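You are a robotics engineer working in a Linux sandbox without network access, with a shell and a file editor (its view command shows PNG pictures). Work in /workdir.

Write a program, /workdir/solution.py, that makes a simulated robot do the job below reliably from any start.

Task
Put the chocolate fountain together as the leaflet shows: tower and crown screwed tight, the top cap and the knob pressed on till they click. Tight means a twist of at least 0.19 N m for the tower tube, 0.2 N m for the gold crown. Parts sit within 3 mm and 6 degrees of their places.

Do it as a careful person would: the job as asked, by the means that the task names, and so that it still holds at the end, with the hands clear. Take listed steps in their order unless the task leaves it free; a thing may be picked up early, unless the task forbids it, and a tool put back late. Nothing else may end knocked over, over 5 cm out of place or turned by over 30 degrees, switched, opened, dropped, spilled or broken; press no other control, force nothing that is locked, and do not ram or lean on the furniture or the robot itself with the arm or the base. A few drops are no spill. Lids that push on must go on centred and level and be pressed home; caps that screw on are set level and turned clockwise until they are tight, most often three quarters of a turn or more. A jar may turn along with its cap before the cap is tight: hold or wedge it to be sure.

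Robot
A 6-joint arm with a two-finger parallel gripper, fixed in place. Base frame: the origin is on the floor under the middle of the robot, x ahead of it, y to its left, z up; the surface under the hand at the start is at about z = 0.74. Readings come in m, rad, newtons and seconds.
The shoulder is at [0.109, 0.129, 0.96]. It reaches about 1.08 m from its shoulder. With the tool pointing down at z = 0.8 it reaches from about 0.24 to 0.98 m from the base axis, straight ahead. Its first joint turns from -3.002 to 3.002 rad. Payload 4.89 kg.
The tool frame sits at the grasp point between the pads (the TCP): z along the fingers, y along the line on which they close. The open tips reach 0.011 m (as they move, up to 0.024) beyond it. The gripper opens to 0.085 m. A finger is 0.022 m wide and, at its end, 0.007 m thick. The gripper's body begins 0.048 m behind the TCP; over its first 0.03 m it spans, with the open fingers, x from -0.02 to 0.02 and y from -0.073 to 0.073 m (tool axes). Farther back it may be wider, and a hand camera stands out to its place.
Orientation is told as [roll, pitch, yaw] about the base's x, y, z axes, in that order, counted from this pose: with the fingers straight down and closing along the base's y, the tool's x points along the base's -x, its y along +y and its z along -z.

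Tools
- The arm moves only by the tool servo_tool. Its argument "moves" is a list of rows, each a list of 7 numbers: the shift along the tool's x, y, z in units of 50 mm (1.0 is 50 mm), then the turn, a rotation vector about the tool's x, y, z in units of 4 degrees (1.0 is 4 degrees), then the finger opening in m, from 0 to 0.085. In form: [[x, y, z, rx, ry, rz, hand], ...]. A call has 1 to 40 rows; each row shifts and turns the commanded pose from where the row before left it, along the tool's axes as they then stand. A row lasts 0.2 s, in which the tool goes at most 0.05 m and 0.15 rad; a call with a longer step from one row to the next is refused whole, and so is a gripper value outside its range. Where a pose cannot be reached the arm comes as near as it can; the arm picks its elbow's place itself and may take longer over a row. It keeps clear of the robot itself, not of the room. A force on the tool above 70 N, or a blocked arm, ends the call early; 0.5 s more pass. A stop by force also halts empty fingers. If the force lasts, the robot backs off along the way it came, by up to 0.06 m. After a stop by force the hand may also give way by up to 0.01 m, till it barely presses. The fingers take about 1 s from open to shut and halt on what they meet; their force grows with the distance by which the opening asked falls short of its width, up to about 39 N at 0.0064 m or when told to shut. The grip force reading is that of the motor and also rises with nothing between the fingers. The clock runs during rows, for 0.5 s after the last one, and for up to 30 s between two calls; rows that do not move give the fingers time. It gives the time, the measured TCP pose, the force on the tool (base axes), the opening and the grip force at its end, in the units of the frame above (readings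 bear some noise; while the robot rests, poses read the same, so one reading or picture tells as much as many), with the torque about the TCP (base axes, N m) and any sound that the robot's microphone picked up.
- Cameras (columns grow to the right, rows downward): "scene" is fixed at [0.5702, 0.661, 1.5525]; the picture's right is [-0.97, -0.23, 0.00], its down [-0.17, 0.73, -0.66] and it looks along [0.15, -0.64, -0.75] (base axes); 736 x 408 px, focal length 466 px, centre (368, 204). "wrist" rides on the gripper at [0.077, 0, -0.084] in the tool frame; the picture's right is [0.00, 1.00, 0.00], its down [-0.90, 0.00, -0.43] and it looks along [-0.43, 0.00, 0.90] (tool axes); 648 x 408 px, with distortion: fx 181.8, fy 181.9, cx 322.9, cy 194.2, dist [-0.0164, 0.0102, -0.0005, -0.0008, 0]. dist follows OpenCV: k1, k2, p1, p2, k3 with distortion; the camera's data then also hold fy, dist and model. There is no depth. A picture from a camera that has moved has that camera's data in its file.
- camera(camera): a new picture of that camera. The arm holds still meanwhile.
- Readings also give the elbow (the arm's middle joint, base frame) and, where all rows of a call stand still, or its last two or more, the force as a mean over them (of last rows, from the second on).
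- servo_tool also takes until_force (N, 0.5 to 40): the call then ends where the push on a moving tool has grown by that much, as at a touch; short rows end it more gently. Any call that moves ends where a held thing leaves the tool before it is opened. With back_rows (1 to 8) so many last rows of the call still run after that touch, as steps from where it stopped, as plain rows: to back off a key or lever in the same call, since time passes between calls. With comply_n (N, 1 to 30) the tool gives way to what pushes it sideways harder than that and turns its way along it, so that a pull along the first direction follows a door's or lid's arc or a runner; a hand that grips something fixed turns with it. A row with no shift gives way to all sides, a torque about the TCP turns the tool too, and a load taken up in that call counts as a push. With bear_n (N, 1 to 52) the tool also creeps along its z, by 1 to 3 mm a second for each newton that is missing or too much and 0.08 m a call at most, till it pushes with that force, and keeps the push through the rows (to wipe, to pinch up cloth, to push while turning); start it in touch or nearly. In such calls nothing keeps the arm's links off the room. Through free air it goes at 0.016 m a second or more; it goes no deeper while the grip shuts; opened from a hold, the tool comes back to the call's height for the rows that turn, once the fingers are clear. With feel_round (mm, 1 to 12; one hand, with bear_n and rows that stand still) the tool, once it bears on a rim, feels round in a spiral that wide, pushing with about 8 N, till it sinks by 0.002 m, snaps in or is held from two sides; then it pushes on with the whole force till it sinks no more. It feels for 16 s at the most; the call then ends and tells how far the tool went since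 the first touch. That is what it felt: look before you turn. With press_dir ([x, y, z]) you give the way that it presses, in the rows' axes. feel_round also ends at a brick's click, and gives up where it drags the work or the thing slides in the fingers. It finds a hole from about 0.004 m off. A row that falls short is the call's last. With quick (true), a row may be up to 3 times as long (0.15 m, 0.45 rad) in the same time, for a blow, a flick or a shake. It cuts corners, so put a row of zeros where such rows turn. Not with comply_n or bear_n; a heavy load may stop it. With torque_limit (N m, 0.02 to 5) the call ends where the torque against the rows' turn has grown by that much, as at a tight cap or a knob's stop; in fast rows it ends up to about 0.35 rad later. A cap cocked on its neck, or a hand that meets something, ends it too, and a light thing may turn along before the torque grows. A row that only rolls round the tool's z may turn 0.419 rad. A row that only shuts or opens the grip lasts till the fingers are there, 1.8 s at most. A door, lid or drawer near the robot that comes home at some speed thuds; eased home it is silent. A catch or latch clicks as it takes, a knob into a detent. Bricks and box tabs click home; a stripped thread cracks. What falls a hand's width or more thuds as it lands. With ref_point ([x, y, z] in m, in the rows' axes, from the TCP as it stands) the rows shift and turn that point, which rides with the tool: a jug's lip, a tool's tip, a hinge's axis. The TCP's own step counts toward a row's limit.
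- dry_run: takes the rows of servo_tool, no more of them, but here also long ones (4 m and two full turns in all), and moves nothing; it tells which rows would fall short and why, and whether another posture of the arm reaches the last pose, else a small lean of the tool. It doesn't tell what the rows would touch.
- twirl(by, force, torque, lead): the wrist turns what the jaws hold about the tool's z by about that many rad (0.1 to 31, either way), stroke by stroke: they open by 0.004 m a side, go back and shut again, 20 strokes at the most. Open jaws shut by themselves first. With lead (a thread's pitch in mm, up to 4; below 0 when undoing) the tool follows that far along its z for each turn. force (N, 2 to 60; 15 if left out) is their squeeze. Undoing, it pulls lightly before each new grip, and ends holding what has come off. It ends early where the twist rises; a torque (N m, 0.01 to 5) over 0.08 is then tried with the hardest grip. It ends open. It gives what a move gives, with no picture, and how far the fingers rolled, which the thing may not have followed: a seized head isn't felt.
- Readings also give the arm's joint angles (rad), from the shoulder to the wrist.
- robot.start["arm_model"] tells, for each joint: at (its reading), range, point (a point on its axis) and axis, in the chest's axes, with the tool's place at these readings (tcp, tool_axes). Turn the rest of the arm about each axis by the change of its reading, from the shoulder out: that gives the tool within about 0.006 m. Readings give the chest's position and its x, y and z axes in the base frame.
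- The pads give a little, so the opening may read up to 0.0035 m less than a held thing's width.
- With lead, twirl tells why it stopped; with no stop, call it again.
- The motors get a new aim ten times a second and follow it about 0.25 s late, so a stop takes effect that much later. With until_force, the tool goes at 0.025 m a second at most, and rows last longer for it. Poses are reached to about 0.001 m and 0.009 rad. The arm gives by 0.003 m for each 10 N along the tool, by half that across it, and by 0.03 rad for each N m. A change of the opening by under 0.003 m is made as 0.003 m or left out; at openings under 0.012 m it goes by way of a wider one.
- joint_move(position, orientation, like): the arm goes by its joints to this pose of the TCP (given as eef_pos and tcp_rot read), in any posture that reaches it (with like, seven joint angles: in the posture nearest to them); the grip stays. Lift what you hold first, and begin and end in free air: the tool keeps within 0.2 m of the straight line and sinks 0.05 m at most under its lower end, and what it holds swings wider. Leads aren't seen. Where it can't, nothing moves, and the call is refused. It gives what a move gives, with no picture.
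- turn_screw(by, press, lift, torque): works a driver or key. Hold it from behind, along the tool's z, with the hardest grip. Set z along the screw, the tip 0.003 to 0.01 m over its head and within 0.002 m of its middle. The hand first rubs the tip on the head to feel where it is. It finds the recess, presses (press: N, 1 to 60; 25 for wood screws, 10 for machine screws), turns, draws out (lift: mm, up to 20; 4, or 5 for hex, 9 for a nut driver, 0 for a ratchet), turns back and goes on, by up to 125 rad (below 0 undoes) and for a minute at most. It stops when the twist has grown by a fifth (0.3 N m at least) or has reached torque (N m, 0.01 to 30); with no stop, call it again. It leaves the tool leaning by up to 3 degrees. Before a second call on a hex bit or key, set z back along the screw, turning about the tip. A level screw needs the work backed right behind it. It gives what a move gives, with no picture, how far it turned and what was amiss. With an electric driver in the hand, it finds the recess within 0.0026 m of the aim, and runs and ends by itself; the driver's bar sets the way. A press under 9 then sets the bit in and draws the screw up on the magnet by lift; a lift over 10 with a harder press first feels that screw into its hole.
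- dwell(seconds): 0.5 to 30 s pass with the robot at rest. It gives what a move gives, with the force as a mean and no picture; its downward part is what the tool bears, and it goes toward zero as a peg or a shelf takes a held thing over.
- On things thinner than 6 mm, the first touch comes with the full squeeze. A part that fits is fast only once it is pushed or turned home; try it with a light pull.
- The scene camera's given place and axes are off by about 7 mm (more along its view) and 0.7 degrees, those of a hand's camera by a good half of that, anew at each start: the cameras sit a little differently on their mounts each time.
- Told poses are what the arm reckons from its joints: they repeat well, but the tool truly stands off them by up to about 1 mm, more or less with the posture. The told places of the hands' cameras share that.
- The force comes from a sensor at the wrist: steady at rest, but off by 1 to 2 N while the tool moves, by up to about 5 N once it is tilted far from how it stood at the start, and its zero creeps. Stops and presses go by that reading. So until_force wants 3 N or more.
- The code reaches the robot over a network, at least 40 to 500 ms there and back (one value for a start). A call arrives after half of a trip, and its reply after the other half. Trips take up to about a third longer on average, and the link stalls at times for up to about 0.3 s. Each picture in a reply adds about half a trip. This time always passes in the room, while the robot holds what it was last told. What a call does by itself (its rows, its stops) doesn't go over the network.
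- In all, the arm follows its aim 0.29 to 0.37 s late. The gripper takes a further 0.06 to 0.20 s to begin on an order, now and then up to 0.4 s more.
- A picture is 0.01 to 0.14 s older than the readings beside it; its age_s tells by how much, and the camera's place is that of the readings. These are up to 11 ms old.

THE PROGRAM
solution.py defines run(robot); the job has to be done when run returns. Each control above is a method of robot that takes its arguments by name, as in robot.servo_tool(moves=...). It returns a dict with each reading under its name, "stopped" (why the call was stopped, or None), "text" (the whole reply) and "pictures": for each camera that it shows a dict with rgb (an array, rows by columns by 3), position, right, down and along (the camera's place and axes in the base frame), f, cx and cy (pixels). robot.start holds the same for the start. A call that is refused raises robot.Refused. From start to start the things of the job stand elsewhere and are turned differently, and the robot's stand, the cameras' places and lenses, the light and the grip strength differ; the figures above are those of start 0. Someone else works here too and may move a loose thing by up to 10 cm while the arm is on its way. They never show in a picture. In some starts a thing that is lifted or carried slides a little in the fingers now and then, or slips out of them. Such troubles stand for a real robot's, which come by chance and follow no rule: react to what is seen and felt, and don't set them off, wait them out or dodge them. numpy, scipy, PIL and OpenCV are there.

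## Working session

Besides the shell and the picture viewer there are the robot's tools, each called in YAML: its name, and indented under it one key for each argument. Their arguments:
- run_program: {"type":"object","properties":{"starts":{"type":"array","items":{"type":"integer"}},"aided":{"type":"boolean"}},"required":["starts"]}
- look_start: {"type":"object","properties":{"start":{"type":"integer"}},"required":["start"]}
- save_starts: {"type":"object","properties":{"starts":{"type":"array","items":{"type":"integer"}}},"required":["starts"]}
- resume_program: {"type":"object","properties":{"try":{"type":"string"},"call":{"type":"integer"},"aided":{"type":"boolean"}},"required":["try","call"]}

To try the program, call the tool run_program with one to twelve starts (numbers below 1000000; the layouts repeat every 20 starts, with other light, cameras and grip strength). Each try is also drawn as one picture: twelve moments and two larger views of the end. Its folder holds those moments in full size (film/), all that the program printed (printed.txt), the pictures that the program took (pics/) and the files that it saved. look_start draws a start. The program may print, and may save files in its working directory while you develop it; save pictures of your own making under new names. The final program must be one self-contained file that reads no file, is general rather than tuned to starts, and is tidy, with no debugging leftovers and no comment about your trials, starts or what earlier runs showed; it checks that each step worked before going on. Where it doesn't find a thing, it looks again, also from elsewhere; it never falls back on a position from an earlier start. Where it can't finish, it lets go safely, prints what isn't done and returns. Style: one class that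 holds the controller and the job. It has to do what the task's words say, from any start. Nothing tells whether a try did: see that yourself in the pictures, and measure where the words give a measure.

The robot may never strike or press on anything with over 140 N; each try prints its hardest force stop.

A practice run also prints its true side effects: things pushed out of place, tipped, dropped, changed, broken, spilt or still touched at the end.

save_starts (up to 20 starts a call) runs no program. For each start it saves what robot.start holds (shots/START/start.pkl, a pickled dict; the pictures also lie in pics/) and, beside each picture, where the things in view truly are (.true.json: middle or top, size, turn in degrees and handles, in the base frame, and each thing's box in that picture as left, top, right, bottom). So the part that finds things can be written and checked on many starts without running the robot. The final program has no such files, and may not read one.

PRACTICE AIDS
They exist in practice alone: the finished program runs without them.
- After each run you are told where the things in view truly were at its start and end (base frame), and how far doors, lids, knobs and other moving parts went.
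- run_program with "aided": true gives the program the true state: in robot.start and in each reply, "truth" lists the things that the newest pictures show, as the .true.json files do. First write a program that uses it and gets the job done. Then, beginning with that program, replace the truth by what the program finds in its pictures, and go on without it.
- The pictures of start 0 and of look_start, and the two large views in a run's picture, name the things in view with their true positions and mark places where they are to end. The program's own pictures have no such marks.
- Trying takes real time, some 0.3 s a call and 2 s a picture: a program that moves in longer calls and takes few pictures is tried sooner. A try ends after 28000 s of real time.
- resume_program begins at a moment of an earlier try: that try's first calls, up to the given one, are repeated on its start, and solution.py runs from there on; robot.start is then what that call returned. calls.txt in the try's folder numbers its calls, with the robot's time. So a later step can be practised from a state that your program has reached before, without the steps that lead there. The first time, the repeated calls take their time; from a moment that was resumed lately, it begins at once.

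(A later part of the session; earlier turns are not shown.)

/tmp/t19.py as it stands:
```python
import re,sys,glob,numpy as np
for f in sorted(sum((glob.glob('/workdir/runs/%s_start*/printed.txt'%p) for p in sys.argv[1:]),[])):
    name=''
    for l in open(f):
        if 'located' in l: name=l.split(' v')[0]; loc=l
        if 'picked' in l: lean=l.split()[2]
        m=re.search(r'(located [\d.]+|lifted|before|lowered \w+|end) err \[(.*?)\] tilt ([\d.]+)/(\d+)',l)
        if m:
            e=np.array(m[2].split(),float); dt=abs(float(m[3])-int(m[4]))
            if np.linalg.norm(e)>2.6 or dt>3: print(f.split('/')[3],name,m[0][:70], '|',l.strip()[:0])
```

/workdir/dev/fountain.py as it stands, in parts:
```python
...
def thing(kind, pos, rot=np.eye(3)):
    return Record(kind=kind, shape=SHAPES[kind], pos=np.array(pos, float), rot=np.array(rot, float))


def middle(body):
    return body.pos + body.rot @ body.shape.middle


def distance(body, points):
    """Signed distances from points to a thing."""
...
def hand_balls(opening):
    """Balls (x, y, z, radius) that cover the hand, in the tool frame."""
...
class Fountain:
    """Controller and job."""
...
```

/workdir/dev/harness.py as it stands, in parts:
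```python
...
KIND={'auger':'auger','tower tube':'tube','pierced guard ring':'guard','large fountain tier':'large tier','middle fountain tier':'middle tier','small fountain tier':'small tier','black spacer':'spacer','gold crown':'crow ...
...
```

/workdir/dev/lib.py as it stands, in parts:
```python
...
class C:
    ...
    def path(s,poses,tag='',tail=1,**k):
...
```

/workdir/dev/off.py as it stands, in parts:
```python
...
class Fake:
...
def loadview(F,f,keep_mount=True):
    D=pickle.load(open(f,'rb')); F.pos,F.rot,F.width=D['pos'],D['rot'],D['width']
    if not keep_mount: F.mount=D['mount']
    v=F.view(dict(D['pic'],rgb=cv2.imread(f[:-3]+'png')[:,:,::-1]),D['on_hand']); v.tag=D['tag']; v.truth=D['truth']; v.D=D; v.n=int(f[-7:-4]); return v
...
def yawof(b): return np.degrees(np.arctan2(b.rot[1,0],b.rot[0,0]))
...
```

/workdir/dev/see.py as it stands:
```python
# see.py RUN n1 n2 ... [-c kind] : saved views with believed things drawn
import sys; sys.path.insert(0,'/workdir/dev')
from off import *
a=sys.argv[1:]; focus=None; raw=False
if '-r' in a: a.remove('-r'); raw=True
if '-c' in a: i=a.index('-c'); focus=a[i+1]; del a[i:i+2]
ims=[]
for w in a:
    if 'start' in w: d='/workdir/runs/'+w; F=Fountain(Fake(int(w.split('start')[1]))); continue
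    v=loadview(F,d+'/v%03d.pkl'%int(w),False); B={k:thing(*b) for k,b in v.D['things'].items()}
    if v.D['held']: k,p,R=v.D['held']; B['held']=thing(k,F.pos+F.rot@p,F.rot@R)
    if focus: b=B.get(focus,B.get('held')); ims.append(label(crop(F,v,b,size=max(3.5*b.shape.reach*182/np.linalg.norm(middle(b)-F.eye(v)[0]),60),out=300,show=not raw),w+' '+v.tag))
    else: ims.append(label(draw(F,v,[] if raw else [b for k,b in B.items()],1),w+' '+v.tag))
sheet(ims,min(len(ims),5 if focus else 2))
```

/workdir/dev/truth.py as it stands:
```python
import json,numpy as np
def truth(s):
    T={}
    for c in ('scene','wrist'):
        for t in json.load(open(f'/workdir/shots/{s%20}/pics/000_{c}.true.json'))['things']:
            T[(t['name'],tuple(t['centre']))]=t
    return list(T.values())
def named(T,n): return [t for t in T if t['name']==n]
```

run_program:
  starts: [10,13,14,15,16,17,18,19,20,29]
  aided: true

```text
start 10: the program ran to its end; ended at 621 s after 345 calls; force stops 0; side effects: none; picture: runs/020_start10/film.png
truly, at the start (base frame, m): fountain base middle [0.62, 0.343, 0.789], turned -43.0 degrees; auger middle [0.6, 0.544, 0.837], turned -43.0 degrees; pierced guard ring middle [0.551, 0.492, 0.761], turned -43.0 degrees; large fountain tier middle [0.446, 0.692, 0.763], turned -100.0 degrees; black spacer middle [0.497, 0.435, 0.759], turned 146.0 degrees; middle fountain tier middle [0.897, 0.212, 0.765], turned -177.0 degrees; black spacer middle [0.724, 0.21, 0.759], turned -45.0 degrees; small fountain tier middle [0.422, 0.508, 0.765], turned 51.0 degrees; tower tube middle [0.823, 0.309, 0.834], turned -45.0 degrees; gold crown middle [0.772, 0.258, 0.761], turned -45.0 degrees; white top cap middle [0.766, 0.144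, 0.761], turned -19.0 degrees; red knob middle [0.837, 0.074, 0.753], turned -26.0 degrees
truly, at the end (base frame, m): fountain base middle [0.62, 0.343, 0.789], turned -43.0 degrees; pierced guard ring middle [0.639, 0.364, 0.815], turned -57.0 degrees; large fountain tier middle [0.639, 0.364, 0.863], turned -136.0 degrees; middle fountain tier middle [0.64, 0.364, 0.905], turned -160.0 degrees; small fountain tier middle [0.64, 0.364, 0.947], turned 29.0 degrees; gold crown middle [0.64, 0.365, 0.977], turned 134.0 degrees; white top cap middle [0.64, 0.365, 0.997], turned 6.0 degrees; red knob middle [0.552, 0.272, 0.78], turned -3.0 degrees; blue peg board middle [0.824, 0.222, 0.752], turned -45.0 degrees; blue tier board middle [0.505, 0.552, 0.751], turned -43.0 degrees; fountain leaflet middle [0.945, 0.519, 0.873], turned -53.0 degrees
0.3  0.2 -0.8] tilt 0.3/1 z 0.999
   > #224 t 561.4 p [0.6396, 0.365, 1.0205] F [0.9, 0.1, 0.3] T [0.05, 0.07, -0.02] w 0.0155 q6 1.52 ['heard: snap', "stopped in row 8: the force on the tool changed by as much as was asked; the commanded pose now lies on the row's line, as far along as the tool got"]
   end err [-0.2 -0.5 -0.1] tilt 0.0/0 z 0.997 t 572.6 # 229
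knob v89 located 0.69 err [-0.3 -0.   0.8] tilt 18.4/19 z 0.753
   lifted err [-0.4  0.2 -0.1] tilt 18.4/18 z 0.804
   picked lean -15 w 0.0266 # 239
   kept 0.49 err [-0.6  0.6  1.1] tilt 0.1/0 z 0.809 slid 0.46 err [ 2.   1.3 -0.8] tilt 1.0/0 z 0.809
   held v92 0.49 before err [-0.6  0.5  0.5] tilt 0.1/0 z 0.809 after err [-0.6  0.6  1.1] tilt 0.1/0 z 0.809
   knob short -1.2 poke [0. 0.]
   lowered True err [-0.2 -0.3  0.6] tilt 0.2/0 z 0.781
   > #247 t 614.1 p [0.5485, 0.2703, 0.8019] F [-4.7, -2.1, 19.4] T [-0.01, 0.13, -0.01] w 0.0266 q6 -0.03 ['heard: snap']
   end err [-0.5 -0.2  0.3] tilt 0.0/0 z 0.780 t 620.1 # 250
............................................................................................................................................................................................................................................................................................................................................................................................................................................................................................................................................................................................................................................................................................................................................................................................................................................................................................................................................................................................................................................................................................................................................................................................................................................................................................................................................................................................................................................................................................................................................................

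start 13: the program ran to its end; ended at 637 s after 387 calls; force stops 0; side effects: none; picture: runs/020_start13/film.png
truly, at the start (base frame, m): fountain base middle [0.422, -0.693, 0.789], turned -137.0 degrees; auger middle [0.574, -0.629, 0.837], turned -135.0 degrees; pierced guard ring middle [0.539, -0.532, 0.761], turned 107.0 degrees; large fountain tier middle [0.716, -0.496, 0.763], turned -168.0 degrees; black spacer middle [0.451, -0.511, 0.759], turned 152.0 degrees; middle fountain tier middle [0.254, -0.968, 0.764], turned 172.0 degrees; black spacer middle [0.248, -0.722, 0.757], turned -111.0 degrees; small fountain tier middle [0.55, -0.375, 0.762], turned 135.0 degrees; tower tube middle [0.344, -0.858, 0.834], turned -135.0 degrees; gold crown middle [0.293, -0.807, 0.761], turned -135.0 degrees; white top cap middle [0.197, -0.826, 0.761], turned 48.0 degrees; red knob middle [0.125, -0.846, 0.757], turned 53.0 degrees
truly, at the end (base frame, m): fountain base middle [0.422, -0.693, 0.789], turned -137.0 degrees; pierced guard ring middle [0.441, -0.716, 0.815], turned 95.0 degrees; large fountain tier middle [0.442, -0.716, 0.863], turned 165.0 degrees; middle fountain tier middle [0.442, -0.716, 0.905], turned -170.0 degrees; small fountain tier middle [0.441, -0.716, 0.947], turned 116.0 degrees; gold crown middle [0.442, -0.715, 0.977], turned 48.0 degrees; white top cap middle [0.442, -0.715, 0.997], turned 67.0 degrees; red knob middle [0.355, -0.621, 0.78], turned 76.0 degrees; blue tier board middle [0.584, -0.533, 0.751], turned -135.0 degrees; blue peg board middle [0.257, -0.86, 0.752], turned -135.0 degrees; fountain leaflet middle [0.6, -0.935, 0.873], turned -143.0 degrees
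ilt 0.2/1 z 0.810 after err [-1.2 -0.5 -0. ] tilt 0.5/1 z 0.810
   knob short 6.1 poke [0. 0.]
   knob short 6.0 poke [1.6 0. ]
   knob short 6.4 poke [0.8 1.4]
   knob short 5.9 poke [-0.8  1.4]
   knob short 5.8 poke [-1.6  0. ]
   knob short 4.9 poke [-0.8 -1.4]
   knob short 4.9 poke [ 0.8 -1.4]
   knob short 5.4 poke [3.2 0. ]
   knob short 5.4 poke [2.8 1.6]
   knob short 5.4 poke [1.6 2.8]
   knob short 5.6 poke [0.  3.2]
   knob short 5.6 poke [-1.6  2.8]
   knob short 5.7 poke [-2.8  1.6]
   knob short 5.4 poke [-3.2  0. ]
   knob short 3.5 poke [-2.8 -1.6]
   knob short -2.9 poke [-2.8 -1.6]
   lowered True err [-0.7 -0.1 -0.9] tilt 0.3/3 z 0.781
   > #294 t 631.8 p [0.3513, -0.6202, 0.7992] F [1.7, -4.1, -2.0] T [-0.07, 0.04, 0.03] w 0.0268 q6 2.11 ['heard: snap', "stopped in row 7: the force on the tool changed by as much as was asked; the commanded pose now lies on the row's line, as far along as the tool got"]
   end err [ 1.8  2.1 -2.1] tilt 0.0/0 z 0.780 t 636.8 # 297
.........................................................................................................................................................................................................................................................................................................................................................................................................................................................................................................................................................................................................................................................................................................................................................................................................................................................................................................................................................................................................................................................................................................................................................................................................................................................................................................................................................................................................................................................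...................................................................................................

start 14: the program ran to its end; ended at 493 s after 336 calls; force stops 0; side effects: none; picture: runs/020_start14/film.png
truly, at the start (base frame, m): fountain base middle [0.491, -0.639, 0.789], turned -132.0 degrees; auger middle [0.676, -0.541, 0.837], turned -134.0 degrees; pierced guard ring middle [0.612, -0.505, 0.761], turned 35.0 degrees; large fountain tier middle [0.76, -0.454, 0.765], turned -56.0 degrees; black spacer middle [0.549, -0.393, 0.756], turned -115.0 degrees; middle fountain tier middle [0.288, -0.924, 0.763], turned -8.0 degrees; black spacer middle [0.291, -0.663, 0.756], turned -117.0 degrees; small fountain tier middle [0.679, -0.321, 0.765], turned 172.0 degrees; tower tube middle [0.24, -0.712, 0.765], turned 152.0 degrees; gold crown middle [0.37, -0.74, 0.761], turned -137.0 degrees; white top cap middle [0.331, -0.797, 0.761], turned -172.0 degrees; red knob middle [0.257, -0.806, 0.757], turned -50.0 degrees
truly, at the end (base frame, m): fountain base middle [0.491, -0.639, 0.789], turned -132.0 degrees; pierced guard ring middle [0.514, -0.658, 0.815], turned 24.0 degrees; large fountain tier middle [0.514, -0.659, 0.863], turned -85.0 degrees; middle fountain tier middle [0.514, -0.659, 0.905], turned 10.0 degrees; small fountain tier middle [0.513, -0.658, 0.947], turned 145.0 degrees; gold crown middle [0.514, -0.658, 0.977], turned 47.0 degrees; white top cap middle [0.514, -0.658, 0.997], turned -155.0 degrees; red knob middle [0.418, -0.573, 0.78], turned -40.0 degrees; blue peg board middle [0.333, -0.791, 0.752], turned -137.0 degrees; blue tier board middle [0.684, -0.445, 0.751], turned -134.0 degrees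; fountain leaflet middle [0.678, -0.846, 0.873], turned -137.0 degrees
 "stopped in row 8: the force on the tool changed by as much as was asked; the commanded pose now lies on the row's line, as far along as the tool got"]
   end err [-0.7 -0.3 -1. ] tilt 0.0/0 z 0.997 t 461.4 # 228
knob v84 located 0.86 err [-0.9  0.3  0.4] tilt 0.5/0 z 0.757
   lifted err [-1.5  1.   0. ] tilt 0.6/0 z 0.807
   picked lean 7 w 0.0268 # 238
   kept 0.61 err [-0.9 -0.2 -0.4] tilt 0.5/1 z 0.809 slid 0.44 err [-12.5   2.4 -13.3] tilt 25.7/1 z 0.809
   held v87 0.61 before err [-1.4  0.1 -0.5] tilt 0.2/1 z 0.809 after err [-0.9 -0.2 -0.4] tilt 0.5/1 z 0.809
   knob short -1.0 poke [0. 0.]
   lowered True err [-0.6 -0.5 -0. ] tilt 0.0/0 z 0.781
   > #243 t 488.9 p [0.4144, -0.5728, 0.8009] F [-1.5, 0.9, -2.6] T [-0.07, -0.05, -0.03] w 0.0268 q6 2.08 ['heard: snap', "stopped in row 7: the force on the tool changed by as much as was asked; the commanded pose now lies on the row's line, as far along as the tool got"]
   end err [-1.  -0.9 -0.4] tilt 0.0/0 z 0.780 t 492.9 # 246
.................................................................................................................................................................................................................................................................................................................................................................................................................................................................................................................................................................................................................................................................................................................................................................................................................................................................................................................................................................................................................................................................................................................................................................................................................................................................................................................................................................................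...........................................................................................................................................................................

start 15: the program ran to its end; ended at 81 s after 62 calls; force stops 0; side effects: none; picture: runs/020_start15/film.png
truly, at the start (base frame, m): fountain base middle [0.46, -0.656, 0.789], turned -134.0 degrees; auger middle [0.631, -0.592, 0.837], turned -130.0 degrees; pierced guard ring middle [0.576, -0.545, 0.761], turned -130.0 degrees; large fountain tier middle [0.696, -0.496, 0.765], turned -130.0 degrees; black spacer middle [0.51, -0.447, 0.758], turned 58.0 degrees; middle fountain tier middle [0.256, -0.955, 0.763], turned 118.0 degrees; black spacer middle [0.302, -0.702, 0.759], turned 7.0 degrees; small fountain tier middle [0.58, -0.359, 0.764], turned 100.0 degrees; tower tube middle [0.421, -0.857, 0.765], turned -116.0 degrees; gold crown middle [0.328, -0.772, 0.761], turned -135.0 degrees; white top cap middle [0.144, -0.837, 0.754], turned -123.0 degrees; red knob middle [0.342, -0.872, 0.757], turned -81.0 degrees
truly, at the end (base frame, m): fountain base middle [0.46, -0.656, 0.789], turned -134.0 degrees; auger middle [0.481, -0.677, 0.891], turned -138.0 degrees; pierced guard ring middle [0.576, -0.545, 0.761], turned -130.0 degrees; large fountain tier middle [0.696, -0.496, 0.765], turned -130.0 degrees; black spacer middle [0.51, -0.447, 0.758], turned 58.0 degrees; middle fountain tier middle [0.256, -0.955, 0.763], turned 119.0 degrees; black spacer middle [0.302, -0.702, 0.759], turned 7.0 degrees; small fountain tier middle [0.58, -0.359, 0.764], turned 100.0 degrees; tower tube middle [0.421, -0.857, 0.765], turned -121.0 degrees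; gold crown middle [0.328, -0.772, 0.761], turned -135.0 degrees; white top cap middle [0.144, -0.837, 0.754], turned -122.0 degrees; red knob middle [0.341, -0.871, 0.757], turned -81.0 degrees; blue peg board middle [0.293, -0.824, 0.752], turned -135.0 degrees; fountain leaflet middle [0.564, -0.941, 0.873], turned -132.0 degrees; blue tier board middle [0.634, -0.496, 0.751], turned -130.0 degrees
auger v2 located 0.48 err [-0.1 -0.5  1.6] tilt 0.3/0 z 0.837
   lifted err [0.4 0.1 1.2] tilt 0.2/1 z 0.887
   picked lean 0 w 0.0237 # 10
   kept 0.40 err [-0.3 -1.   0.5] tilt 0.6/1 z 0.920 slid 0.34 err [  0.1  -0.8 -15.1] tilt 3.3/1 z 0.920
   held v5 0.40 before err [ 1.1 -0.7  1.2] tilt 0.2/1 z 0.920 after err [-0.3 -1.   0.5] tilt 0.6/1 z 0.920
   auger short -4.3 poke [0. 0.]
   lowered True err [ 1.   0.  -4.8] tilt 0.2/0 z 0.891
   end err [ 0.6 -0.4 -4.8] tilt 0.0/0 z 0.891 t 29.2 # 18
tube v10 located 0.57 err [ 0.3 -0.4 -1.3] tilt 95.9/96 z 0.765
   NOT picked lean -82 w 0.0603 # 24
tube v13 located 0.55 err [ 0.3 -0.5 -0.9] tilt 95.9/96 z 0.765
   NOT picked lean -82 w 0.0603 # 30
tube v16 located 0.56 err [ 0.6 -0.2 -1.1] tilt 95.8/96 z 0.765
   NOT picked lean -82 w 0.0603 # 36
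tube v19 located 0.54 err [ 0.  -0.4 -1.1] tilt 95.8/96 z 0.765
   NOT picked lean -82 w 0.0603 # 42
UNFINISHED the tube could not be picked up
............................................................................................................................................................................................................................................................................................................................................................................................................................................................................................................................................................................................................................................................................................................................................................................................................................................................................................................................................................................................................................................................................................................................................................................................................................................................................................................................................................................................................................................................................................................................................................

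start 16: the program ran to its end; ended at 535 s after 342 calls; force stops 0; side effects: none; picture: runs/020_start16/film.png
truly, at the start (base frame, m): fountain base middle [0.742, -0.24, 0.789], turned -90.0 degrees; auger middle [0.85, -0.089, 0.837], turned -90.0 degrees; pierced guard ring middle [0.715, -0.07, 0.761], turned 20.0 degrees; large fountain tier middle [0.838, 0.026, 0.765], turned -90.0 degrees; black spacer middle [0.921, -0.105, 0.756], turned 150.0 degrees; middle fountain tier middle [0.845, -0.579, 0.765], turned 108.0 degrees; black spacer middle [0.667, -0.446, 0.756], turned 59.0 degrees; small fountain tier middle [0.665, 0.029, 0.764], turned 66.0 degrees; tower tube middle [0.699, -0.386, 0.764], turned 109.0 degrees; gold crown middle [0.778, -0.414, 0.761], turned -90.0 degrees; white top cap middle [0.727, -0.502, 0.761], turned -82.0 degrees; red knob middle [0.749, -0.53, 0.757], turned 158.0 degrees
truly, at the end (base frame, m): fountain base middle [0.742, -0.24, 0.789], turned -90.0 degrees; large fountain tier middle [0.772, -0.239, 0.863], turned -114.0 degrees; middle fountain tier middle [0.772, -0.239, 0.905], turned 129.0 degrees; small fountain tier middle [0.771, -0.24, 0.947], turned 49.0 degrees; gold crown middle [0.772, -0.24, 0.977], turned 87.0 degrees; white top cap middle [0.772, -0.24, 0.997], turned -67.0 degrees; red knob middle [0.644, -0.24, 0.78], turned 158.0 degrees; blue peg board middle [0.79, -0.476, 0.752], turned -90.0 degrees; blue tier board middle [0.79, -0.014, 0.751], turned -90.0 degrees; fountain leaflet middle [1.068, -0.235, 0.873], turned -89.0 degrees
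d: snap', "stopped in row 8: the force on the tool changed by as much as was asked; the commanded pose now lies on the row's line, as far along as the tool got"]
   end err [-0.1  0.8 -0.3] tilt 0.0/0 z 0.997 t 501.8 # 233
knob v84 located 0.84 err [-0.2  0.   0.2] tilt 1.1/0 z 0.757
   lifted err [-0.2  0.5  0.5] tilt 1.0/0 z 0.807
   picked lean 7 w 0.0267 # 243
   kept 0.58 err [-0.1 -0.1  0.3] tilt 0.8/1 z 0.810 slid 0.58 err [0.2 0.2 1. ] tilt 1.3/1 z 0.810
   held v87 0.58 before err [-0.   0.1 -0.2] tilt 0.1/1 z 0.810 after err [-0.1 -0.1  0.3] tilt 0.8/1 z 0.810
   knob short -0.8 poke [0. 0.]
   lowered True err [-0.2  0.6  0.6] tilt 0.3/1 z 0.781
   > #249 t 530.0 p [0.6431, -0.2406, 0.8012] F [0.4, -0.1, -1.6] T [-0.09, -0.02, 0.0] w 0.0267 q6 1.84 ['heard: snap', "stopped in row 6: the force on the tool changed by as much as was asked; the commanded pose now lies on the row's line, as far along as the tool got"]
   end err [-0.1  0.7  0.3] tilt 0.0/0 z 0.780 t 534.2 # 252
.........................................................................................................................................................................................................................................................................................................................................................................................................................................................................................................................................................................................................................................................................................................................................................................................................................................................................................................................................................................................................................................................................................................................................................................................................................................................................................................................................................................................................................................................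...................................................................................................

start 17: the program ran to its end; ended at 513 s after 331 calls; force stops 0; side effects: none; picture: runs/020_start17/film.png
truly, at the start (base frame, m): fountain base middle [0.433, -0.57, 0.789], turned -136.0 degrees; auger middle [0.6, -0.512, 0.837], turned -140.0 degrees; pierced guard ring middle [0.554, -0.457, 0.761], turned -140.0 degrees; large fountain tier middle [0.681, -0.429, 0.765], turned -140.0 degrees; black spacer middle [0.522, -0.395, 0.759], turned -140.0 degrees; middle fountain tier middle [0.208, -0.823, 0.764], turned 134.0 degrees; black spacer middle [0.206, -0.694, 0.759], turned 19.0 degrees; small fountain tier middle [0.614, -0.249, 0.762], turned 50.0 degrees; tower tube middle [0.422, -0.759, 0.764], turned -82.0 degrees; gold crown middle [0.328, -0.701, 0.761], turned -135.0 degrees; white top cap middle [0.354, -0.8, 0.761], turned -47.0 degrees; red knob middle [0.26, -0.894, 0.749], turned 129.0 degrees; blue peg board middle [0.293, -0.754, 0.752], turned -135.0 degrees
truly, at the end (base frame, m): fountain base middle [0.433, -0.57, 0.789], turned -136.0 degrees; pierced guard ring middle [0.454, -0.592, 0.815], turned -156.0 degrees; large fountain tier middle [0.454, -0.592, 0.863], turned -164.0 degrees; middle fountain tier middle [0.454, -0.592, 0.905], turned 163.0 degrees; black spacer middle [0.454, -0.591, 0.933], turned 41.0 degrees; small fountain tier middle [0.454, -0.592, 0.947], turned 20.0 degrees; gold crown middle [0.454, -0.591, 0.977], turned 51.0 degrees; white top cap middle [0.454, -0.591, 0.997], turned -34.0 degrees; red knob middle [0.365, -0.5, 0.78], turned 174.0 degrees; blue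 peg board middle [0.293, -0.754, 0.752], turned -135.0 degrees; blue tier board middle [0.619, -0.418, 0.751], turned -140.0 degrees; fountain leaflet middle [0.683, -0.782, 0.873], turned -137.0 degrees
, "stopped in row 8: the force on the tool changed by as much as was asked; the commanded pose now lies on the row's line, as far along as the tool got"]
   end err [ 0.6 -0.3 -0.9] tilt 0.0/0 z 0.997 t 478.0 # 223
knob v84 located 0.74 err [ 0.9  0.2 -0.2] tilt 0.6/0 z 0.749
   lifted err [ 0.3 -0.1 -1.2] tilt 0.3/0 z 0.800
   picked lean -15 w 0.0267 # 232
   kept 0.47 err [ 0.6 -0.2 -0.6] tilt 0.3/0 z 0.809 slid 0.47 err [ 0.5 -0.1 -0.5] tilt 0.4/0 z 0.809
   held v87 0.47 before err [ 0.5 -0.2 -0.8] tilt 0.2/0 z 0.809 after err [ 0.6 -0.2 -0.6] tilt 0.3/0 z 0.809
   knob short -1.2 poke [0. 0.]
   lowered True err [ 0.3 -0.2 -0.6] tilt 0.2/1 z 0.781
   > #238 t 508.2 p [0.3642, -0.4959, 0.8012] F [-1.9, -0.6, -2.1] T [-0.04, -0.08, -0.01] w 0.0267 q6 0.22 ['heard: snap', "stopped in row 7: the force on the tool changed by as much as was asked; the commanded pose now lies on the row's line, as far along as the tool got"]
   end err [ 0.4  0.5 -0.8] tilt 0.0/0 z 0.780 t 512.5 # 241
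............................................................................................................................................................................................................................................................................................................................................................................................................................................................................................................................................................................................................................................................................................................................................................................................................................................................................................................................................................................................................................................................................................................................................................................................................................................................................................................................................................................................................................................................................................................................................................

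start 18: the program ran to its end; ended at 507 s after 336 calls; force stops 0; side effects: none; picture: runs/020_start18/film.png
truly, at the start (base frame, m): fountain base middle [0.401, -0.535, 0.789], turned -134.0 degrees; auger middle [0.595, -0.476, 0.837], turned -137.0 degrees; pierced guard ring middle [0.546, -0.423, 0.761], turned -137.0 degrees; large fountain tier middle [0.671, -0.388, 0.765], turned -137.0 degrees; black spacer middle [0.511, -0.323, 0.759], turned -121.0 degrees; middle fountain tier middle [0.247, -0.831, 0.764], turned 46.0 degrees; black spacer middle [0.245, -0.618, 0.759], turned -135.0 degrees; small fountain tier middle [0.6, -0.282, 0.765], turned 137.0 degrees; tower tube middle [0.426, -0.749, 0.76], turned -15.0 degrees; gold crown middle [0.293, -0.666, 0.761], turned -135.0 degrees; white top cap middle [0.166, -0.755, 0.761], turned 136.0 degrees; red knob middle [0.127, -0.703, 0.757], turned 154.0 degrees; blue peg board middle [0.258, -0.718, 0.752], turned -135.0 degrees
truly, at the end (base frame, m): fountain base middle [0.401, -0.535, 0.789], turned -134.0 degrees; large fountain tier middle [0.422, -0.557, 0.863], turned -167.0 degrees; middle fountain tier middle [0.422, -0.556, 0.905], turned 61.0 degrees; small fountain tier middle [0.422, -0.555, 0.947], turned 107.0 degrees; gold crown middle [0.422, -0.556, 0.977], turned 53.0 degrees; white top cap middle [0.422, -0.556, 0.997], turned 158.0 degrees; red knob middle [0.33, -0.466, 0.78], turned -176.0 degrees; blue peg board middle [0.258, -0.718, 0.752], turned -135.0 degrees; blue tier board middle [0.609, -0.381, 0.751], turned -137.0 degrees; fountain leaflet middle [0.633, -0.754, 0.873], turned -134.0 degrees
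', "stopped in row 8: the force on the tool changed by as much as was asked; the commanded pose now lies on the row's line, as far along as the tool got"]
   end err [ 0.5  0.1 -0.5] tilt 0.0/0 z 0.997 t 476.7 # 231
knob v84 located 0.83 err [ 0.7 -0.3 -0. ] tilt 0.3/0 z 0.757
   lifted err [-0.1 -0.5 -0.2] tilt 0.4/0 z 0.807
   picked lean 7 w 0.0274 # 238
   kept 0.61 err [ 0.7 -0.3  0.2] tilt 0.2/0 z 0.810 slid 0.44 err [-10.3   2.7 -13.3] tilt 20.9/0 z 0.810
   held v87 0.61 before err [ 0.8 -0.4 -0.4] tilt 0.2/0 z 0.810 after err [ 0.7 -0.3  0.2] tilt 0.2/0 z 0.810
   knob short -1.3 poke [0. 0.]
   lowered True err [ 0.3 -0.9  0.2] tilt 0.3/0 z 0.781
   > #243 t 502.9 p [0.3292, -0.4664, 0.8007] F [-4.0, -0.1, 1.6] T [0.13, -0.06, 0.01] w 0.0274 q6 2.06 ['heard: snap', "stopped in row 8: the force on the tool changed by as much as was asked; the commanded pose now lies on the row's line, as far along as the tool got"]
   end err [ 1.7  0.3 -0.1] tilt 0.0/0 z 0.780 t 506.7 # 246
.........................................................................................................................................................................................................................................................................................................................................................................................................................................................................................................................................................................................................................................................................................................................................................................................................................................................................................................................................................................................................................................................................................................................................................................................................................................................................................................................................................................................................................................................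...................................................................................................

start 19: the program ran to its end; ended at 71 s after 51 calls; force stops 0; side effects: none; picture: runs/020_start19/film.png
truly, at the start (base frame, m): fountain base middle [0.52, -0.646, 0.789], turned -133.0 degrees; auger middle [0.692, -0.59, 0.837], turned -134.0 degrees; pierced guard ring middle [0.64, -0.54, 0.761], turned -134.0 degrees; large fountain tier middle [0.805, -0.473, 0.765], turned 122.0 degrees; black spacer middle [0.555, -0.454, 0.756], turned 154.0 degrees; middle fountain tier middle [0.354, -0.909, 0.765], turned 22.0 degrees; black spacer middle [0.36, -0.697, 0.759], turned 59.0 degrees; small fountain tier middle [0.661, -0.346, 0.763], turned 80.0 degrees; tower tube middle [0.504, -0.833, 0.764], turned -32.0 degrees; gold crown middle [0.399, -0.773, 0.761], turned -135.0 degrees; white top cap middle [0.306, -0.799, 0.761], turned -45.0 degrees; red knob middle [0.252, -0.81, 0.757], turned -48.0 degrees
truly, at the end (base frame, m): fountain base middle [0.52, -0.646, 0.789], turned -133.0 degrees; auger middle [0.542, -0.666, 0.891], turned -134.0 degrees; pierced guard ring middle [0.64, -0.54, 0.761], turned -134.0 degrees; large fountain tier middle [0.805, -0.473, 0.765], turned 122.0 degrees; black spacer middle [0.555, -0.454, 0.756], turned 154.0 degrees; middle fountain tier middle [0.354, -0.909, 0.765], turned 22.0 degrees; black spacer middle [0.36, -0.697, 0.759], turned 59.0 degrees; small fountain tier middle [0.661, -0.346, 0.763], turned 80.0 degrees; tower tube middle [0.486, -0.84, 0.764], turned -171.0 degrees; gold crown middle [0.399, -0.773, 0.761], turned -135.0 degrees; white top cap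 middle [0.306, -0.799, 0.761], turned -45.0 degrees; red knob middle [0.252, -0.81, 0.757], turned -48.0 degrees; blue peg board middle [0.364, -0.826, 0.752], turned -135.0 degrees; blue tier board middle [0.701, -0.495, 0.751], turned -134.0 degrees; fountain leaflet middle [0.7, -0.897, 0.873], turned -134.0 degrees
6] w 0.0 q6 3.06 ['out of reach, approached as far as the arm can: row 4 (row 4: joint 6 at its end (1 is at the shoulder); short by 0.001 m and 0.07 rad)']
   > #32 t 62.0 p [0.5161, -0.6525, 1.0766] F [-2.0, 1.1, 1.5] T [0.16, 0.19, 0.05] w 0.0 q6 3.06 ['out of reach, approached as far as the arm can: row 2 (row 2: joint 6 at its end (1 is at the shoulder); short by 0.001 m and 0.07 rad)']
   > #33 t 63.2 p [0.5157, -0.6524, 1.0759] F [-2.0, 1.3, 1.0] T [0.13, 0.1, 0.02] w 0.0 q6 3.05 ['out of reach, approached as far as the arm can: row 2 (row 2: joint 6 at its end (1 is at the shoulder); short by 0.001 m and 0.07 rad)']
   > #34 t 68.4 p [0.5161, -0.6517, 0.9636] F [-2.3, 1.4, 1.3] T [0.14, 0.16, 0.03] w 0.0 q6 3.05 ['out of reach, approached as far as the arm can: row 7 (row 7: joint 6 at its end (1 is at the shoulder); short by 0.009 m and 0.052 rad)']
   tube short 70.9 poke [0. 0.]
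   lowered True err [ 56.4 174.2 199.3] tilt 4.3/90 z 0.764
UNFINISHED the tube is out of reach
............................................................................................................................................................................................................................................................................................................................................................................................................................................................................................................................................................................................................................................................................................................................................................................................................................................................................................................................................................................................................................................................................................................................................................................................................................................................................................................................................................................................................................................................................................................................................................

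start 20: the program crashed; ended at 0 s after 0 calls; force stops 0; side effects: none; picture: runs/020_start20/film.png
truly, at the start (base frame, m): fountain base middle [0.774, -0.048, 0.789], turned -90.0 degrees; auger middle [0.85, 0.145, 0.837], turned -86.0 degrees; pierced guard ring middle [0.778, 0.14, 0.761], turned -86.0 degrees; large fountain tier middle [0.851, 0.307, 0.764], turned -27.0 degrees; black spacer middle [0.704, 0.126, 0.759], turned -111.0 degrees; middle fountain tier middle [0.853, -0.378, 0.764], turned 61.0 degrees; black spacer middle [0.689, -0.178, 0.757], turned 92.0 degrees; small fountain tier middle [0.711, 0.251, 0.765], turned -86.0 degrees; tower tube middle [0.902, -0.195, 0.765], turned 56.0 degrees; gold crown middle [0.778, -0.214, 0.761], turned -90.0 degrees; white top cap middle [0.743, -0.334, 0.761], turned -4.0 degrees; red knob middle [0.716, -0.403, 0.749], turned -166.0 degrees
truly, at the end (base frame, m): fountain base middle [0.774, -0.048, 0.789], turned -90.0 degrees; auger middle [0.85, 0.145, 0.837], turned -86.0 degrees; pierced guard ring middle [0.778, 0.14, 0.761], turned -86.0 degrees; large fountain tier middle [0.851, 0.307, 0.764], turned -27.0 degrees; black spacer middle [0.704, 0.126, 0.759], turned -111.0 degrees; middle fountain tier middle [0.853, -0.378, 0.764], turned 61.0 degrees; black spacer middle [0.689, -0.178, 0.757], turned 92.0 degrees; small fountain tier middle [0.711, 0.251, 0.765], turned -86.0 degrees; tower tube middle [0.902, -0.195, 0.765], turned 56.0 degrees; gold crown middle [0.778, -0.214, 0.761], turned -90.0 degrees; white top cap middle [0.743, -0.334, 0.761], turned -4.0 degrees; red knob middle [0.716, -0.403, 0.749], turned -166.0 degrees
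Traceback (most recent call last):
  File "solution.py", line 4, in run
    F=Dev(robot); F.load()
                  ~~~~~~^^
  File "/workdir/dev/harness.py", line 36, in load
    st=pickle.load(open(f'/workdir/dev/st{n}.pkl','rb')); s.mount=st['mount']; s.balance=st['balance']
                   ~~~~^^^^^^^^^^^^^^^^^^^^^^^^^^^^^^^^
FileNotFoundError: [Errno 2] No such file or directory: '/workdir/dev/st20.pkl'

start 29: the program crashed; ended at 0 s after 0 calls; force stops 0; side effects: none; picture: runs/020_start29/film.png
truly, at the start (base frame, m): fountain base middle [0.449, -0.511, 0.789], turned -134.0 degrees; auger middle [0.609, -0.452, 0.837], turned -135.0 degrees; pierced guard ring middle [0.59, -0.333, 0.761], turned 160.0 degrees; large fountain tier middle [0.76, -0.302, 0.763], turned -53.0 degrees; black spacer middle [0.537, -0.261, 0.758], turned -159.0 degrees; middle fountain tier middle [0.299, -0.745, 0.765], turned -135.0 degrees; black spacer middle [0.147, -0.659, 0.756], turned -147.0 degrees; small fountain tier middle [0.646, -0.205, 0.763], turned -1.0 degrees; tower tube middle [0.407, -0.703, 0.767], turned -123.0 degrees; gold crown middle [0.328, -0.631, 0.761], turned -135.0 degrees; white top cap middle [0.23, -0.663, 0.761], turned 60.0 degrees; red knob middle [0.173, -0.715, 0.755], turned 89.0 degrees
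truly, at the end (base frame, m): fountain base middle [0.449, -0.511, 0.789], turned -134.0 degrees; auger middle [0.609, -0.452, 0.837], turned -135.0 degrees; pierced guard ring middle [0.59, -0.333, 0.761], turned 160.0 degrees; large fountain tier middle [0.76, -0.302, 0.763], turned -53.0 degrees; black spacer middle [0.537, -0.261, 0.758], turned -159.0 degrees; middle fountain tier middle [0.299, -0.745, 0.765], turned -135.0 degrees; black spacer middle [0.147, -0.659, 0.756], turned -147.0 degrees; small fountain tier middle [0.646, -0.205, 0.763], turned -1.0 degrees; tower tube middle [0.407, -0.703, 0.767], turned -123.0 degrees; gold crown middle [0.328, -0.631, 0.761], turned -135.0 degrees; white top cap middle [0.23, -0.663, 0.761], turned 60.0 degrees; red knob middle [0.173, -0.715, 0.755], turned 89.0 degrees
Traceback (most recent call last):
  File "solution.py", line 4, in run
    F=Dev(robot); F.load()
                  ~~~~~~^^
  File "/workdir/dev/harness.py", line 36, in load
    st=pickle.load(open(f'/workdir/dev/st{n}.pkl','rb')); s.mount=st['mount']; s.balance=st['balance']
                   ~~~~^^^^^^^^^^^^^^^^^^^^^^^^^^^^^^^^
FileNotFoundError: [Errno 2] No such file or directory: '/workdir/dev/st29.pkl'
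```

```bash
cd /workdir && python3 /tmp/t19.py 020; for s in 10 13 14 16 17 18; do echo == $s; grep -E "poke \[[^0]|poke \[0\.[0-9]|short [3-9]|short [0-9][0-9]|NOT|False|>" runs/020_start$s/printed.txt | grep -v -E "snap|knob short" | cut -c1-230; done; cat runs/020_start19/printed.txt | cut -c1-260 | head -24
```

```text
020_start13 knob end err [ 1.8  2.1 -2.1] tilt 0.0/0 | 
020_start15 auger lowered True err [ 1.   0.  -4.8] tilt 0.2/0 | 
020_start15 auger end err [ 0.6 -0.4 -4.8] tilt 0.0/0 | 
020_start19 tube located 0.40 err [-0.2  1.4 -3.1] tilt 87.4/90 | 
020_start19 tube lifted err [-1.2  0.6 -2.7] tilt 87.9/90 | 
020_start19 tube before err [ 56.  174.2 316.2] tilt 0.0/90 | 
020_start19 tube lowered True err [ 56.4 174.2 199.3] tilt 4.3/90 | 
== 10
   NOT picked lean 30 w 0.0691 # 77
== 13
== 14
== 16
== 17
== 18
auger v2 located 0.42 err [ 0.7 -0.6  0. ] tilt 0.1/0 z 0.837
   lifted err [-0.3 -0.2 -0.4] tilt 0.0/0 z 0.887
   picked lean 0 w 0.0236 # 10
   kept 0.37 err [-0.5 -0.2 -0.1] tilt 0.4/0 z 0.922 slid 0.30 err [-1.7 -1.3 -4. ] tilt 0.5/0 z 0.922
   held v5 0.37 before err [-0.2 -0.1 -0.2] tilt 0.1/0 z 0.922 after err [-0.5 -0.2 -0.1] tilt 0.4/0 z 0.922
   auger short -0.4 poke [0. 0.]
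   lowered True err [-0.1 -0.2 -0.2] tilt 0.0/0 z 0.891
   end err [ 0.2  0.1 -0.2] tilt 0.0/0 z 0.891 t 31.5 # 18
tube v10 located 0.40 err [-0.2  1.4 -3.1] tilt 87.4/90 z 0.764
   lifted err [-1.2  0.6 -2.7] tilt 87.9/90 z 0.815
   picked lean 75 w 0.0334 # 28
   > #29 t 53.9 p [0.5035, -0.8372, 0.9251] F [-0.2, 0.6, 1.1] T [-0.05, 0.0, 0.0] w 0.0 q6 -0.06 ['heard: thud', 'stopped in row 4: the held thing left the tool; the commanded pose is now the measured one']
   kept -0.02 err [ 56.  174.2 316.4] tilt 0.2/90 z 0.764 slid 0.24 err [ 64.1 169.9 305.1] tilt 16.3/90 z 0.764
   held v13 0.24 before err [ 56.  174.2 316.2] tilt 0.0/90 z 0.764 after err [ 64.1 169.9 305.1] tilt 16.3/90 z 0.764
   > #31 t 60.9 p [0.5174, -0.6524, 1.0756] F [-2.2, 1.1, 1.3] T [0.14, 0.15, 0.06] w 0.0 q6 3.06 ['out of reach, approached as far as the arm can: row 4 (row 4: joint 6 at its end (1 is at the shoulder); short by 0.001 m and 0.07 rad)']
   > #32 t 62.0 p [0.5161, -0.6525, 1.0766] F [-2.0, 1.1, 1.5] T [0.16, 0.19, 0.05] w 0.0 q6 3.06 ['out of reach, approached as far as the arm can: row 2 (row 2: joint 6 at its end (1 is at the shoulder); short by 0.001 m and 0.07 rad)']
   > #33 t 63.2 p [0.5157, -0.6524, 1.0759] F [-2.0, 1.3, 1.0] T [0.13, 0.1, 0.02] w 0.0 q6 3.05 ['out of reach, approached as far as the arm can: row 2 (row 2: joint 6 at its end (1 is at the shoulder); short by 0.001 m and 0.07 rad)']
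   > #34 t 68.4 p [0.5161, -0.6517, 0.9636] F [-2.3, 1.4, 1.3] T [0.14, 0.16, 0.03] w 0.0 q6 3.05 ['out of reach, approached as far as the arm can: row 7 (row 7: joint 6 at its end (1 is at the shoulder); short by 0.009 m and 0.052 rad)']
   tube short 70.9 poke [0. 0.]
   lowered True err [ 56.4 174.2 199.3] tilt 4.3/90 z 0.764
UNFINISHED the tube is out of reach
....................................................................................................................................................................................................................................................................
```

```bash
cd /workdir && sed -n 20,45p runs/020_start15/calls.txt; grep -B2 -A4 "NOT" runs/020_start10/printed.txt | cut -c1-200; python3 dev/see.py 020_start15 8 9 10 11
```

```text
20 23.3 s servo_tool
21 25.3 s servo_tool
22 25.4 s camera
23 26.5 s servo_tool
24 27.9 s servo_tool
25 29.2 s servo_tool
26 29.2 s camera
27 31.8 s servo_tool
28 31.9 s camera
29 34.8 s servo_tool
30 34.8 s camera
31 42.3 s servo_tool
32 42.4 s camera
33 43.5 s servo_tool
34 45.2 s servo_tool
35 46.4 s servo_tool
36 47.5 s servo_tool
37 47.5 s camera
38 50.3 s servo_tool
39 50.3 s camera
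40 53.7 s servo_tool
41 53.8 s camera
42 54.9 s servo_tool
43 56.7 s servo_tool
44 58.0 s servo_tool
45 59.0 s servo_tool
   end err [ 0.8  0.5 -0. ] tilt 0.0/0 z 0.815 t 197.1 # 74
large tier v26 located 0.70 err [ 0.2 -0.2  0. ] tilt 4.7/5 z 0.763
   NOT picked lean 30 w 0.0691 # 77
large tier v31 located 0.69 err [0.2 0.2 0.4] tilt 0.3/0 z 0.757
   lifted err [-0.4  0.2  1.1] tilt 0.7/0 z 0.806
   picked lean 30 w 0.0428 # 89
   kept 0.62 err [-0.1  0.3 -0.1] tilt 0.4/1 z 1.014 slid 0.62 err [-0.   0.3 -0.2] tilt 0.9/1 z 1.014
```

View /tmp/v/a.png

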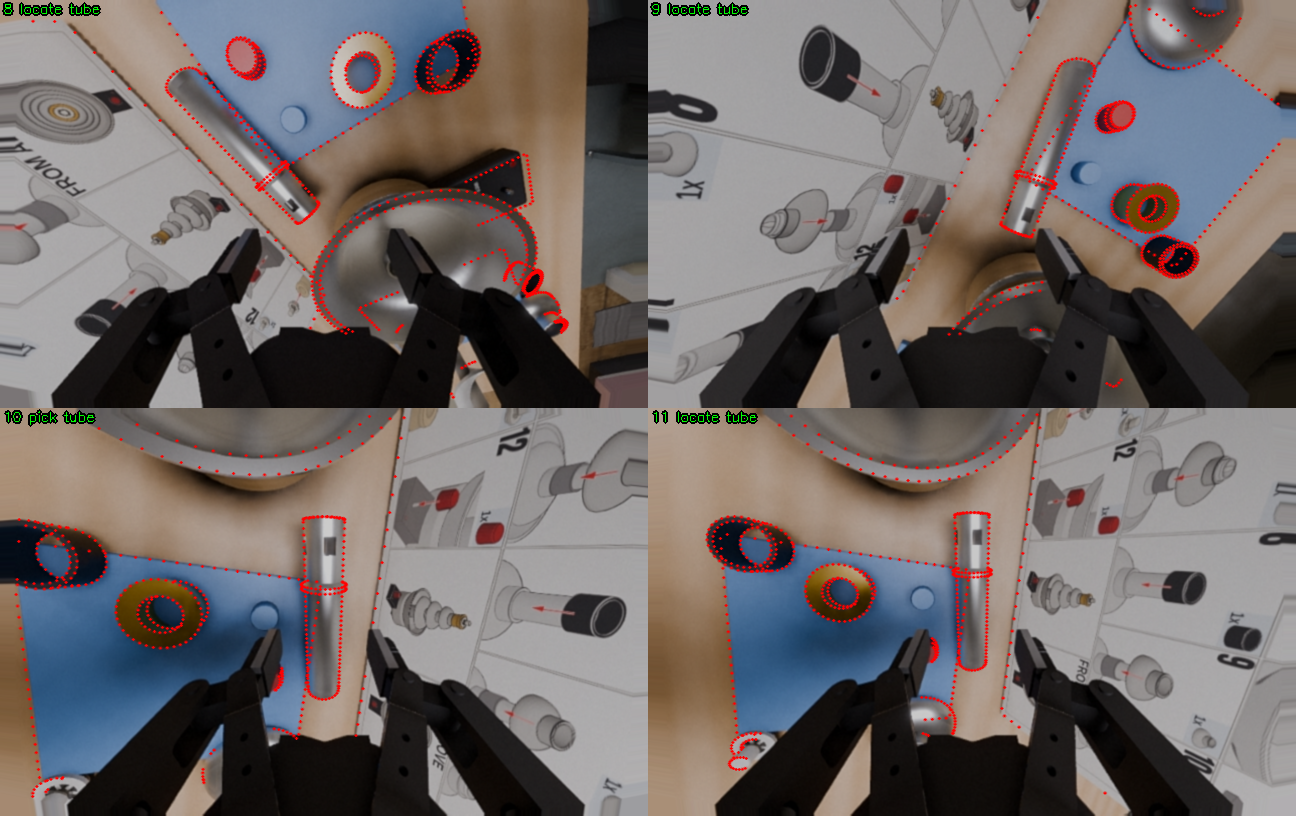

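```bash
cd /workdir && cat > /tmp/t20.py <<'E'
import sys; sys.path.insert(0,'/workdir/dev')
from off import *
F=Fountain(Fake(15)); v=loadview(F,'/workdir/runs/020_start15/v010.pkl',False)
F.things={k:thing(*b) for k,b in v.D['things'].items()}; F.table=F.floor=F.things['bowl'].pos[2]
for n,b in F.things.items():
    T=[t for t in truth(15) if KIND.get(t['name'])==b.kind]
    if T: t=min(T,key=lambda t:np.linalg.norm(middle(b)-t['centre'])); print(n,((middle(b)-t['centre'])*1e3).round(1))
print(F.things['leaflet'].pos,middle(F.things['leaflet']),yawof(F.things['leaflet']))
balls=hand_balls(0.06)
for d in (0,0.025,0.035,0.04,0.045,0.05):
    P=F.pos+d*F.rot[:,2]+balls[:,:3]@F.rot.T
    print(d,(F.pos+d*F.rot[:,2]).round(4),{n:(round((distance(b,P)-balls[:,3]).min()*1e3,1),(balls[(distance(b,P)-balls[:,3]).argmin()]*1e3).round()) for n,b in F.things.items() if (distance(b,P)-balls[:,3]).min()<0.012},round((P[:,2]-balls[:,3]).min()-F.table,4))
E
python3 /tmp/t20.py; cat > solution.py <<'E'
import sys; sys.path.insert(0,'/workdir/dev')
from harness import *
def run(robot):
    print(robot.start['text'])
E
```

```text
knob [-0.3 -0.9 -0.4]
cap [ 0.3 -1.  -1.5]
crown [ 0.4 -0.9 -1.4]
large tier [ 0.7 -0.8 -1.3]
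middle tier [-0.3 -1.3 -1. ]
small tier [ 0.6 -0.9 -1.8]
lower spacer [ 0.4 -0.8 -1.1]
upper spacer [ 0.7  0.4 -2.4]
guard [ 0.7 -0.4 -2.1]
tube [ 0.3 -0.4 -1.3]
auger [-149.4  -85.4   49.2]
[ 0.49344897 -0.87903564  0.74100563] [ 0.56615946 -0.94435832  0.87259071] -42.02386573995972
0 [ 0.4032 -0.8528  0.8294] {} 0.0599
0.025 [ 0.4118 -0.8518  0.8059] {} 0.0364
0.035 [ 0.4152 -0.8514  0.7966] {'tube peg': (np.float64(5.4), array([-11., -36.,  19.,   0.]))} 0.027
0.04 [ 0.4169 -0.8512  0.7919] {'tube peg': (np.float64(3.1), array([ -8., -34.,  16.,   4.]))} 0.0223
0.045 [ 0.4186 -0.851   0.7872] {'peg board': (np.float64(9.5), array([-11., -36.,  19.,   0.])), 'tube peg': (np.float64(3.0), array([ -8., -34.,  10.,   4.]))} 0.0176
0.05 [ 0.4204 -0.8508  0.7825] {'peg board': (np.float64(5.0), array([-11., -36.,  19.,   0.])), 'tube peg': (np.float64(3.0), array([ -8., -34.,  10.,   4.]))} 0.013
```

resume_program:
  try: "020_start15"
  call: 24
  aided: true

```text
start 15: the program ran to its end; ended at 28 s after 0 calls; force stops 0; side effects: none; picture: runs/021_start15/film.png
truly, at the start (base frame, m): fountain base middle [0.46, -0.656, 0.789], turned -134.0 degrees; auger middle [0.631, -0.592, 0.837], turned -130.0 degrees; pierced guard ring middle [0.576, -0.545, 0.761], turned -130.0 degrees; large fountain tier middle [0.696, -0.496, 0.765], turned -130.0 degrees; black spacer middle [0.51, -0.447, 0.758], turned 58.0 degrees; middle fountain tier middle [0.256, -0.955, 0.763], turned 118.0 degrees; black spacer middle [0.302, -0.702, 0.759], turned 7.0 degrees; small fountain tier middle [0.58, -0.359, 0.764], turned 100.0 degrees; tower tube middle [0.421, -0.857, 0.765], turned -116.0 degrees; gold crown middle [0.328, -0.772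, 0.761], turned -135.0 degrees; white top cap middle [0.144, -0.837, 0.754], turned -123.0 degrees; red knob middle [0.342, -0.872, 0.757], turned -81.0 degrees
truly, at the end (base frame, m): fountain base middle [0.46, -0.656, 0.789], turned -134.0 degrees; auger middle [0.481, -0.677, 0.891], turned -138.0 degrees; pierced guard ring middle [0.576, -0.545, 0.761], turned -130.0 degrees; large fountain tier middle [0.696, -0.496, 0.765], turned -130.0 degrees; black spacer middle [0.51, -0.447, 0.758], turned 58.0 degrees; middle fountain tier middle [0.256, -0.955, 0.763], turned 118.0 degrees; black spacer middle [0.302, -0.702, 0.759], turned 7.0 degrees; small fountain tier middle [0.58, -0.359, 0.764], turned 100.0 degrees; tower tube middle [0.421, -0.857, 0.765], turned -116.0 degrees; gold crown middle [0.328, -0.772, 0.761], turned -135.0 degrees; white top cap middle [0.144, -0.837, 0.754], turned -123.0 degrees; red knob middle [0.342, -0.872, 0.757], turned -81.0 degrees; fountain leaflet middle [0.564, -0.941, 0.873], turned -132.0 degrees; blue tier board middle [0.634, -0.496, 0.751], turned -130.0 degrees; blue peg board middle [0.293, -0.824, 0.752], turned -135.0 degrees
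time_s: 27.9
eef_pos: [0.4832, -0.6765, 1.0076]
tcp_rot: [-0.004, 0.005, 0.285]
contact_force: [0.2, -0.1, -0.4]
torque: [0.0, 0.03, -0.02]
gripper_width: 0.0348
gripper_force: 0.0
joint angles: [-1.178, 0.766, 0.0, 0.85, 1.618, 1.576, -1.463]
elbow: [0.1791, -0.2691, 1.2659]
joints allow a turn about the tool's z of: [4.363, -1.571]
chest position: [-0.0, 0.0, 0.9601]
chest axes: [[1.0, 0.0, 0.0], [0.0, 1.0, 0.0], [0.0, 0.0, 1.0]]
```

resume_program:
  try: "020_start15"
  call: 34
  aided: true

```text
start 15: the program ran to its end; ended at 45 s after 0 calls; force stops 0; side effects: fo parts is still touched; picture: runs/022_start15/film.png
truly, at the start (base frame, m): fountain base middle [0.46, -0.656, 0.789], turned -134.0 degrees; auger middle [0.631, -0.592, 0.837], turned -130.0 degrees; pierced guard ring middle [0.576, -0.545, 0.761], turned -130.0 degrees; large fountain tier middle [0.696, -0.496, 0.765], turned -130.0 degrees; black spacer middle [0.51, -0.447, 0.758], turned 58.0 degrees; middle fountain tier middle [0.256, -0.955, 0.763], turned 118.0 degrees; black spacer middle [0.302, -0.702, 0.759], turned 7.0 degrees; small fountain tier middle [0.58, -0.359, 0.764], turned 100.0 degrees; tower tube middle [0.421, -0.857, 0.765], turned -116.0 degrees; gold crown middle [0.328, -0.772, 0.761], turned -135.0 degrees; white top cap middle [0.144, -0.837, 0.754], turned -123.0 degrees; red knob middle [0.342, -0.872, 0.757], turned -81.0 degrees
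truly, at the end (base frame, m): fountain base middle [0.46, -0.656, 0.789], turned -134.0 degrees; auger middle [0.481, -0.677, 0.891], turned -138.0 degrees; pierced guard ring middle [0.576, -0.545, 0.761], turned -130.0 degrees; large fountain tier middle [0.696, -0.496, 0.765], turned -130.0 degrees; black spacer middle [0.51, -0.447, 0.758], turned 58.0 degrees; middle fountain tier middle [0.256, -0.955, 0.763], turned 118.0 degrees; black spacer middle [0.302, -0.702, 0.759], turned 7.0 degrees; small fountain tier middle [0.58, -0.359, 0.764], turned 100.0 degrees; tower tube middle [0.421, -0.857, 0.765], turned -116.0 degrees; gold crown middle [0.328, -0.772, 0.761], turned -135.0 degrees; white top cap middle [0.144, -0.837, 0.754], turned -123.0 degrees; red knob middle [0.342, -0.872, 0.757], turned -81.0 degrees; blue peg board middle [0.293, -0.824, 0.752], turned -135.0 degrees; fountain leaflet middle [0.564, -0.941, 0.873], turned -132.0 degrees; blue tier board middle [0.634, -0.496, 0.751], turned -130.0 degrees
time_s: 45.2
eef_pos: [0.4178, -0.851, 0.7885]
tcp_rot: [0.269, 0.229, -2.147]
contact_force: [0.2, 0.6, 1.0]
torque: [-0.03, 0.08, -0.05]
gripper_width: 0.0603
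gripper_force: 0.0
joint angles: [-1.41, 1.279, 0.0, 0.468, 1.765, 1.22, 0.771]
elbow: [0.1321, -0.4011, 1.0819]
joints allow a turn about the tool's z of: [2.269, -3.84]
chest position: [-0.0, 0.0, 0.9601]
chest axes: [[1.0, 0.0, 0.0], [0.0, 1.0, 0.0], [0.0, 0.0, 1.0]]
stopped in row 2: the force on the tool changed by as much as was asked; the commanded pose now lies on the row's line, as far along as the tool got
```

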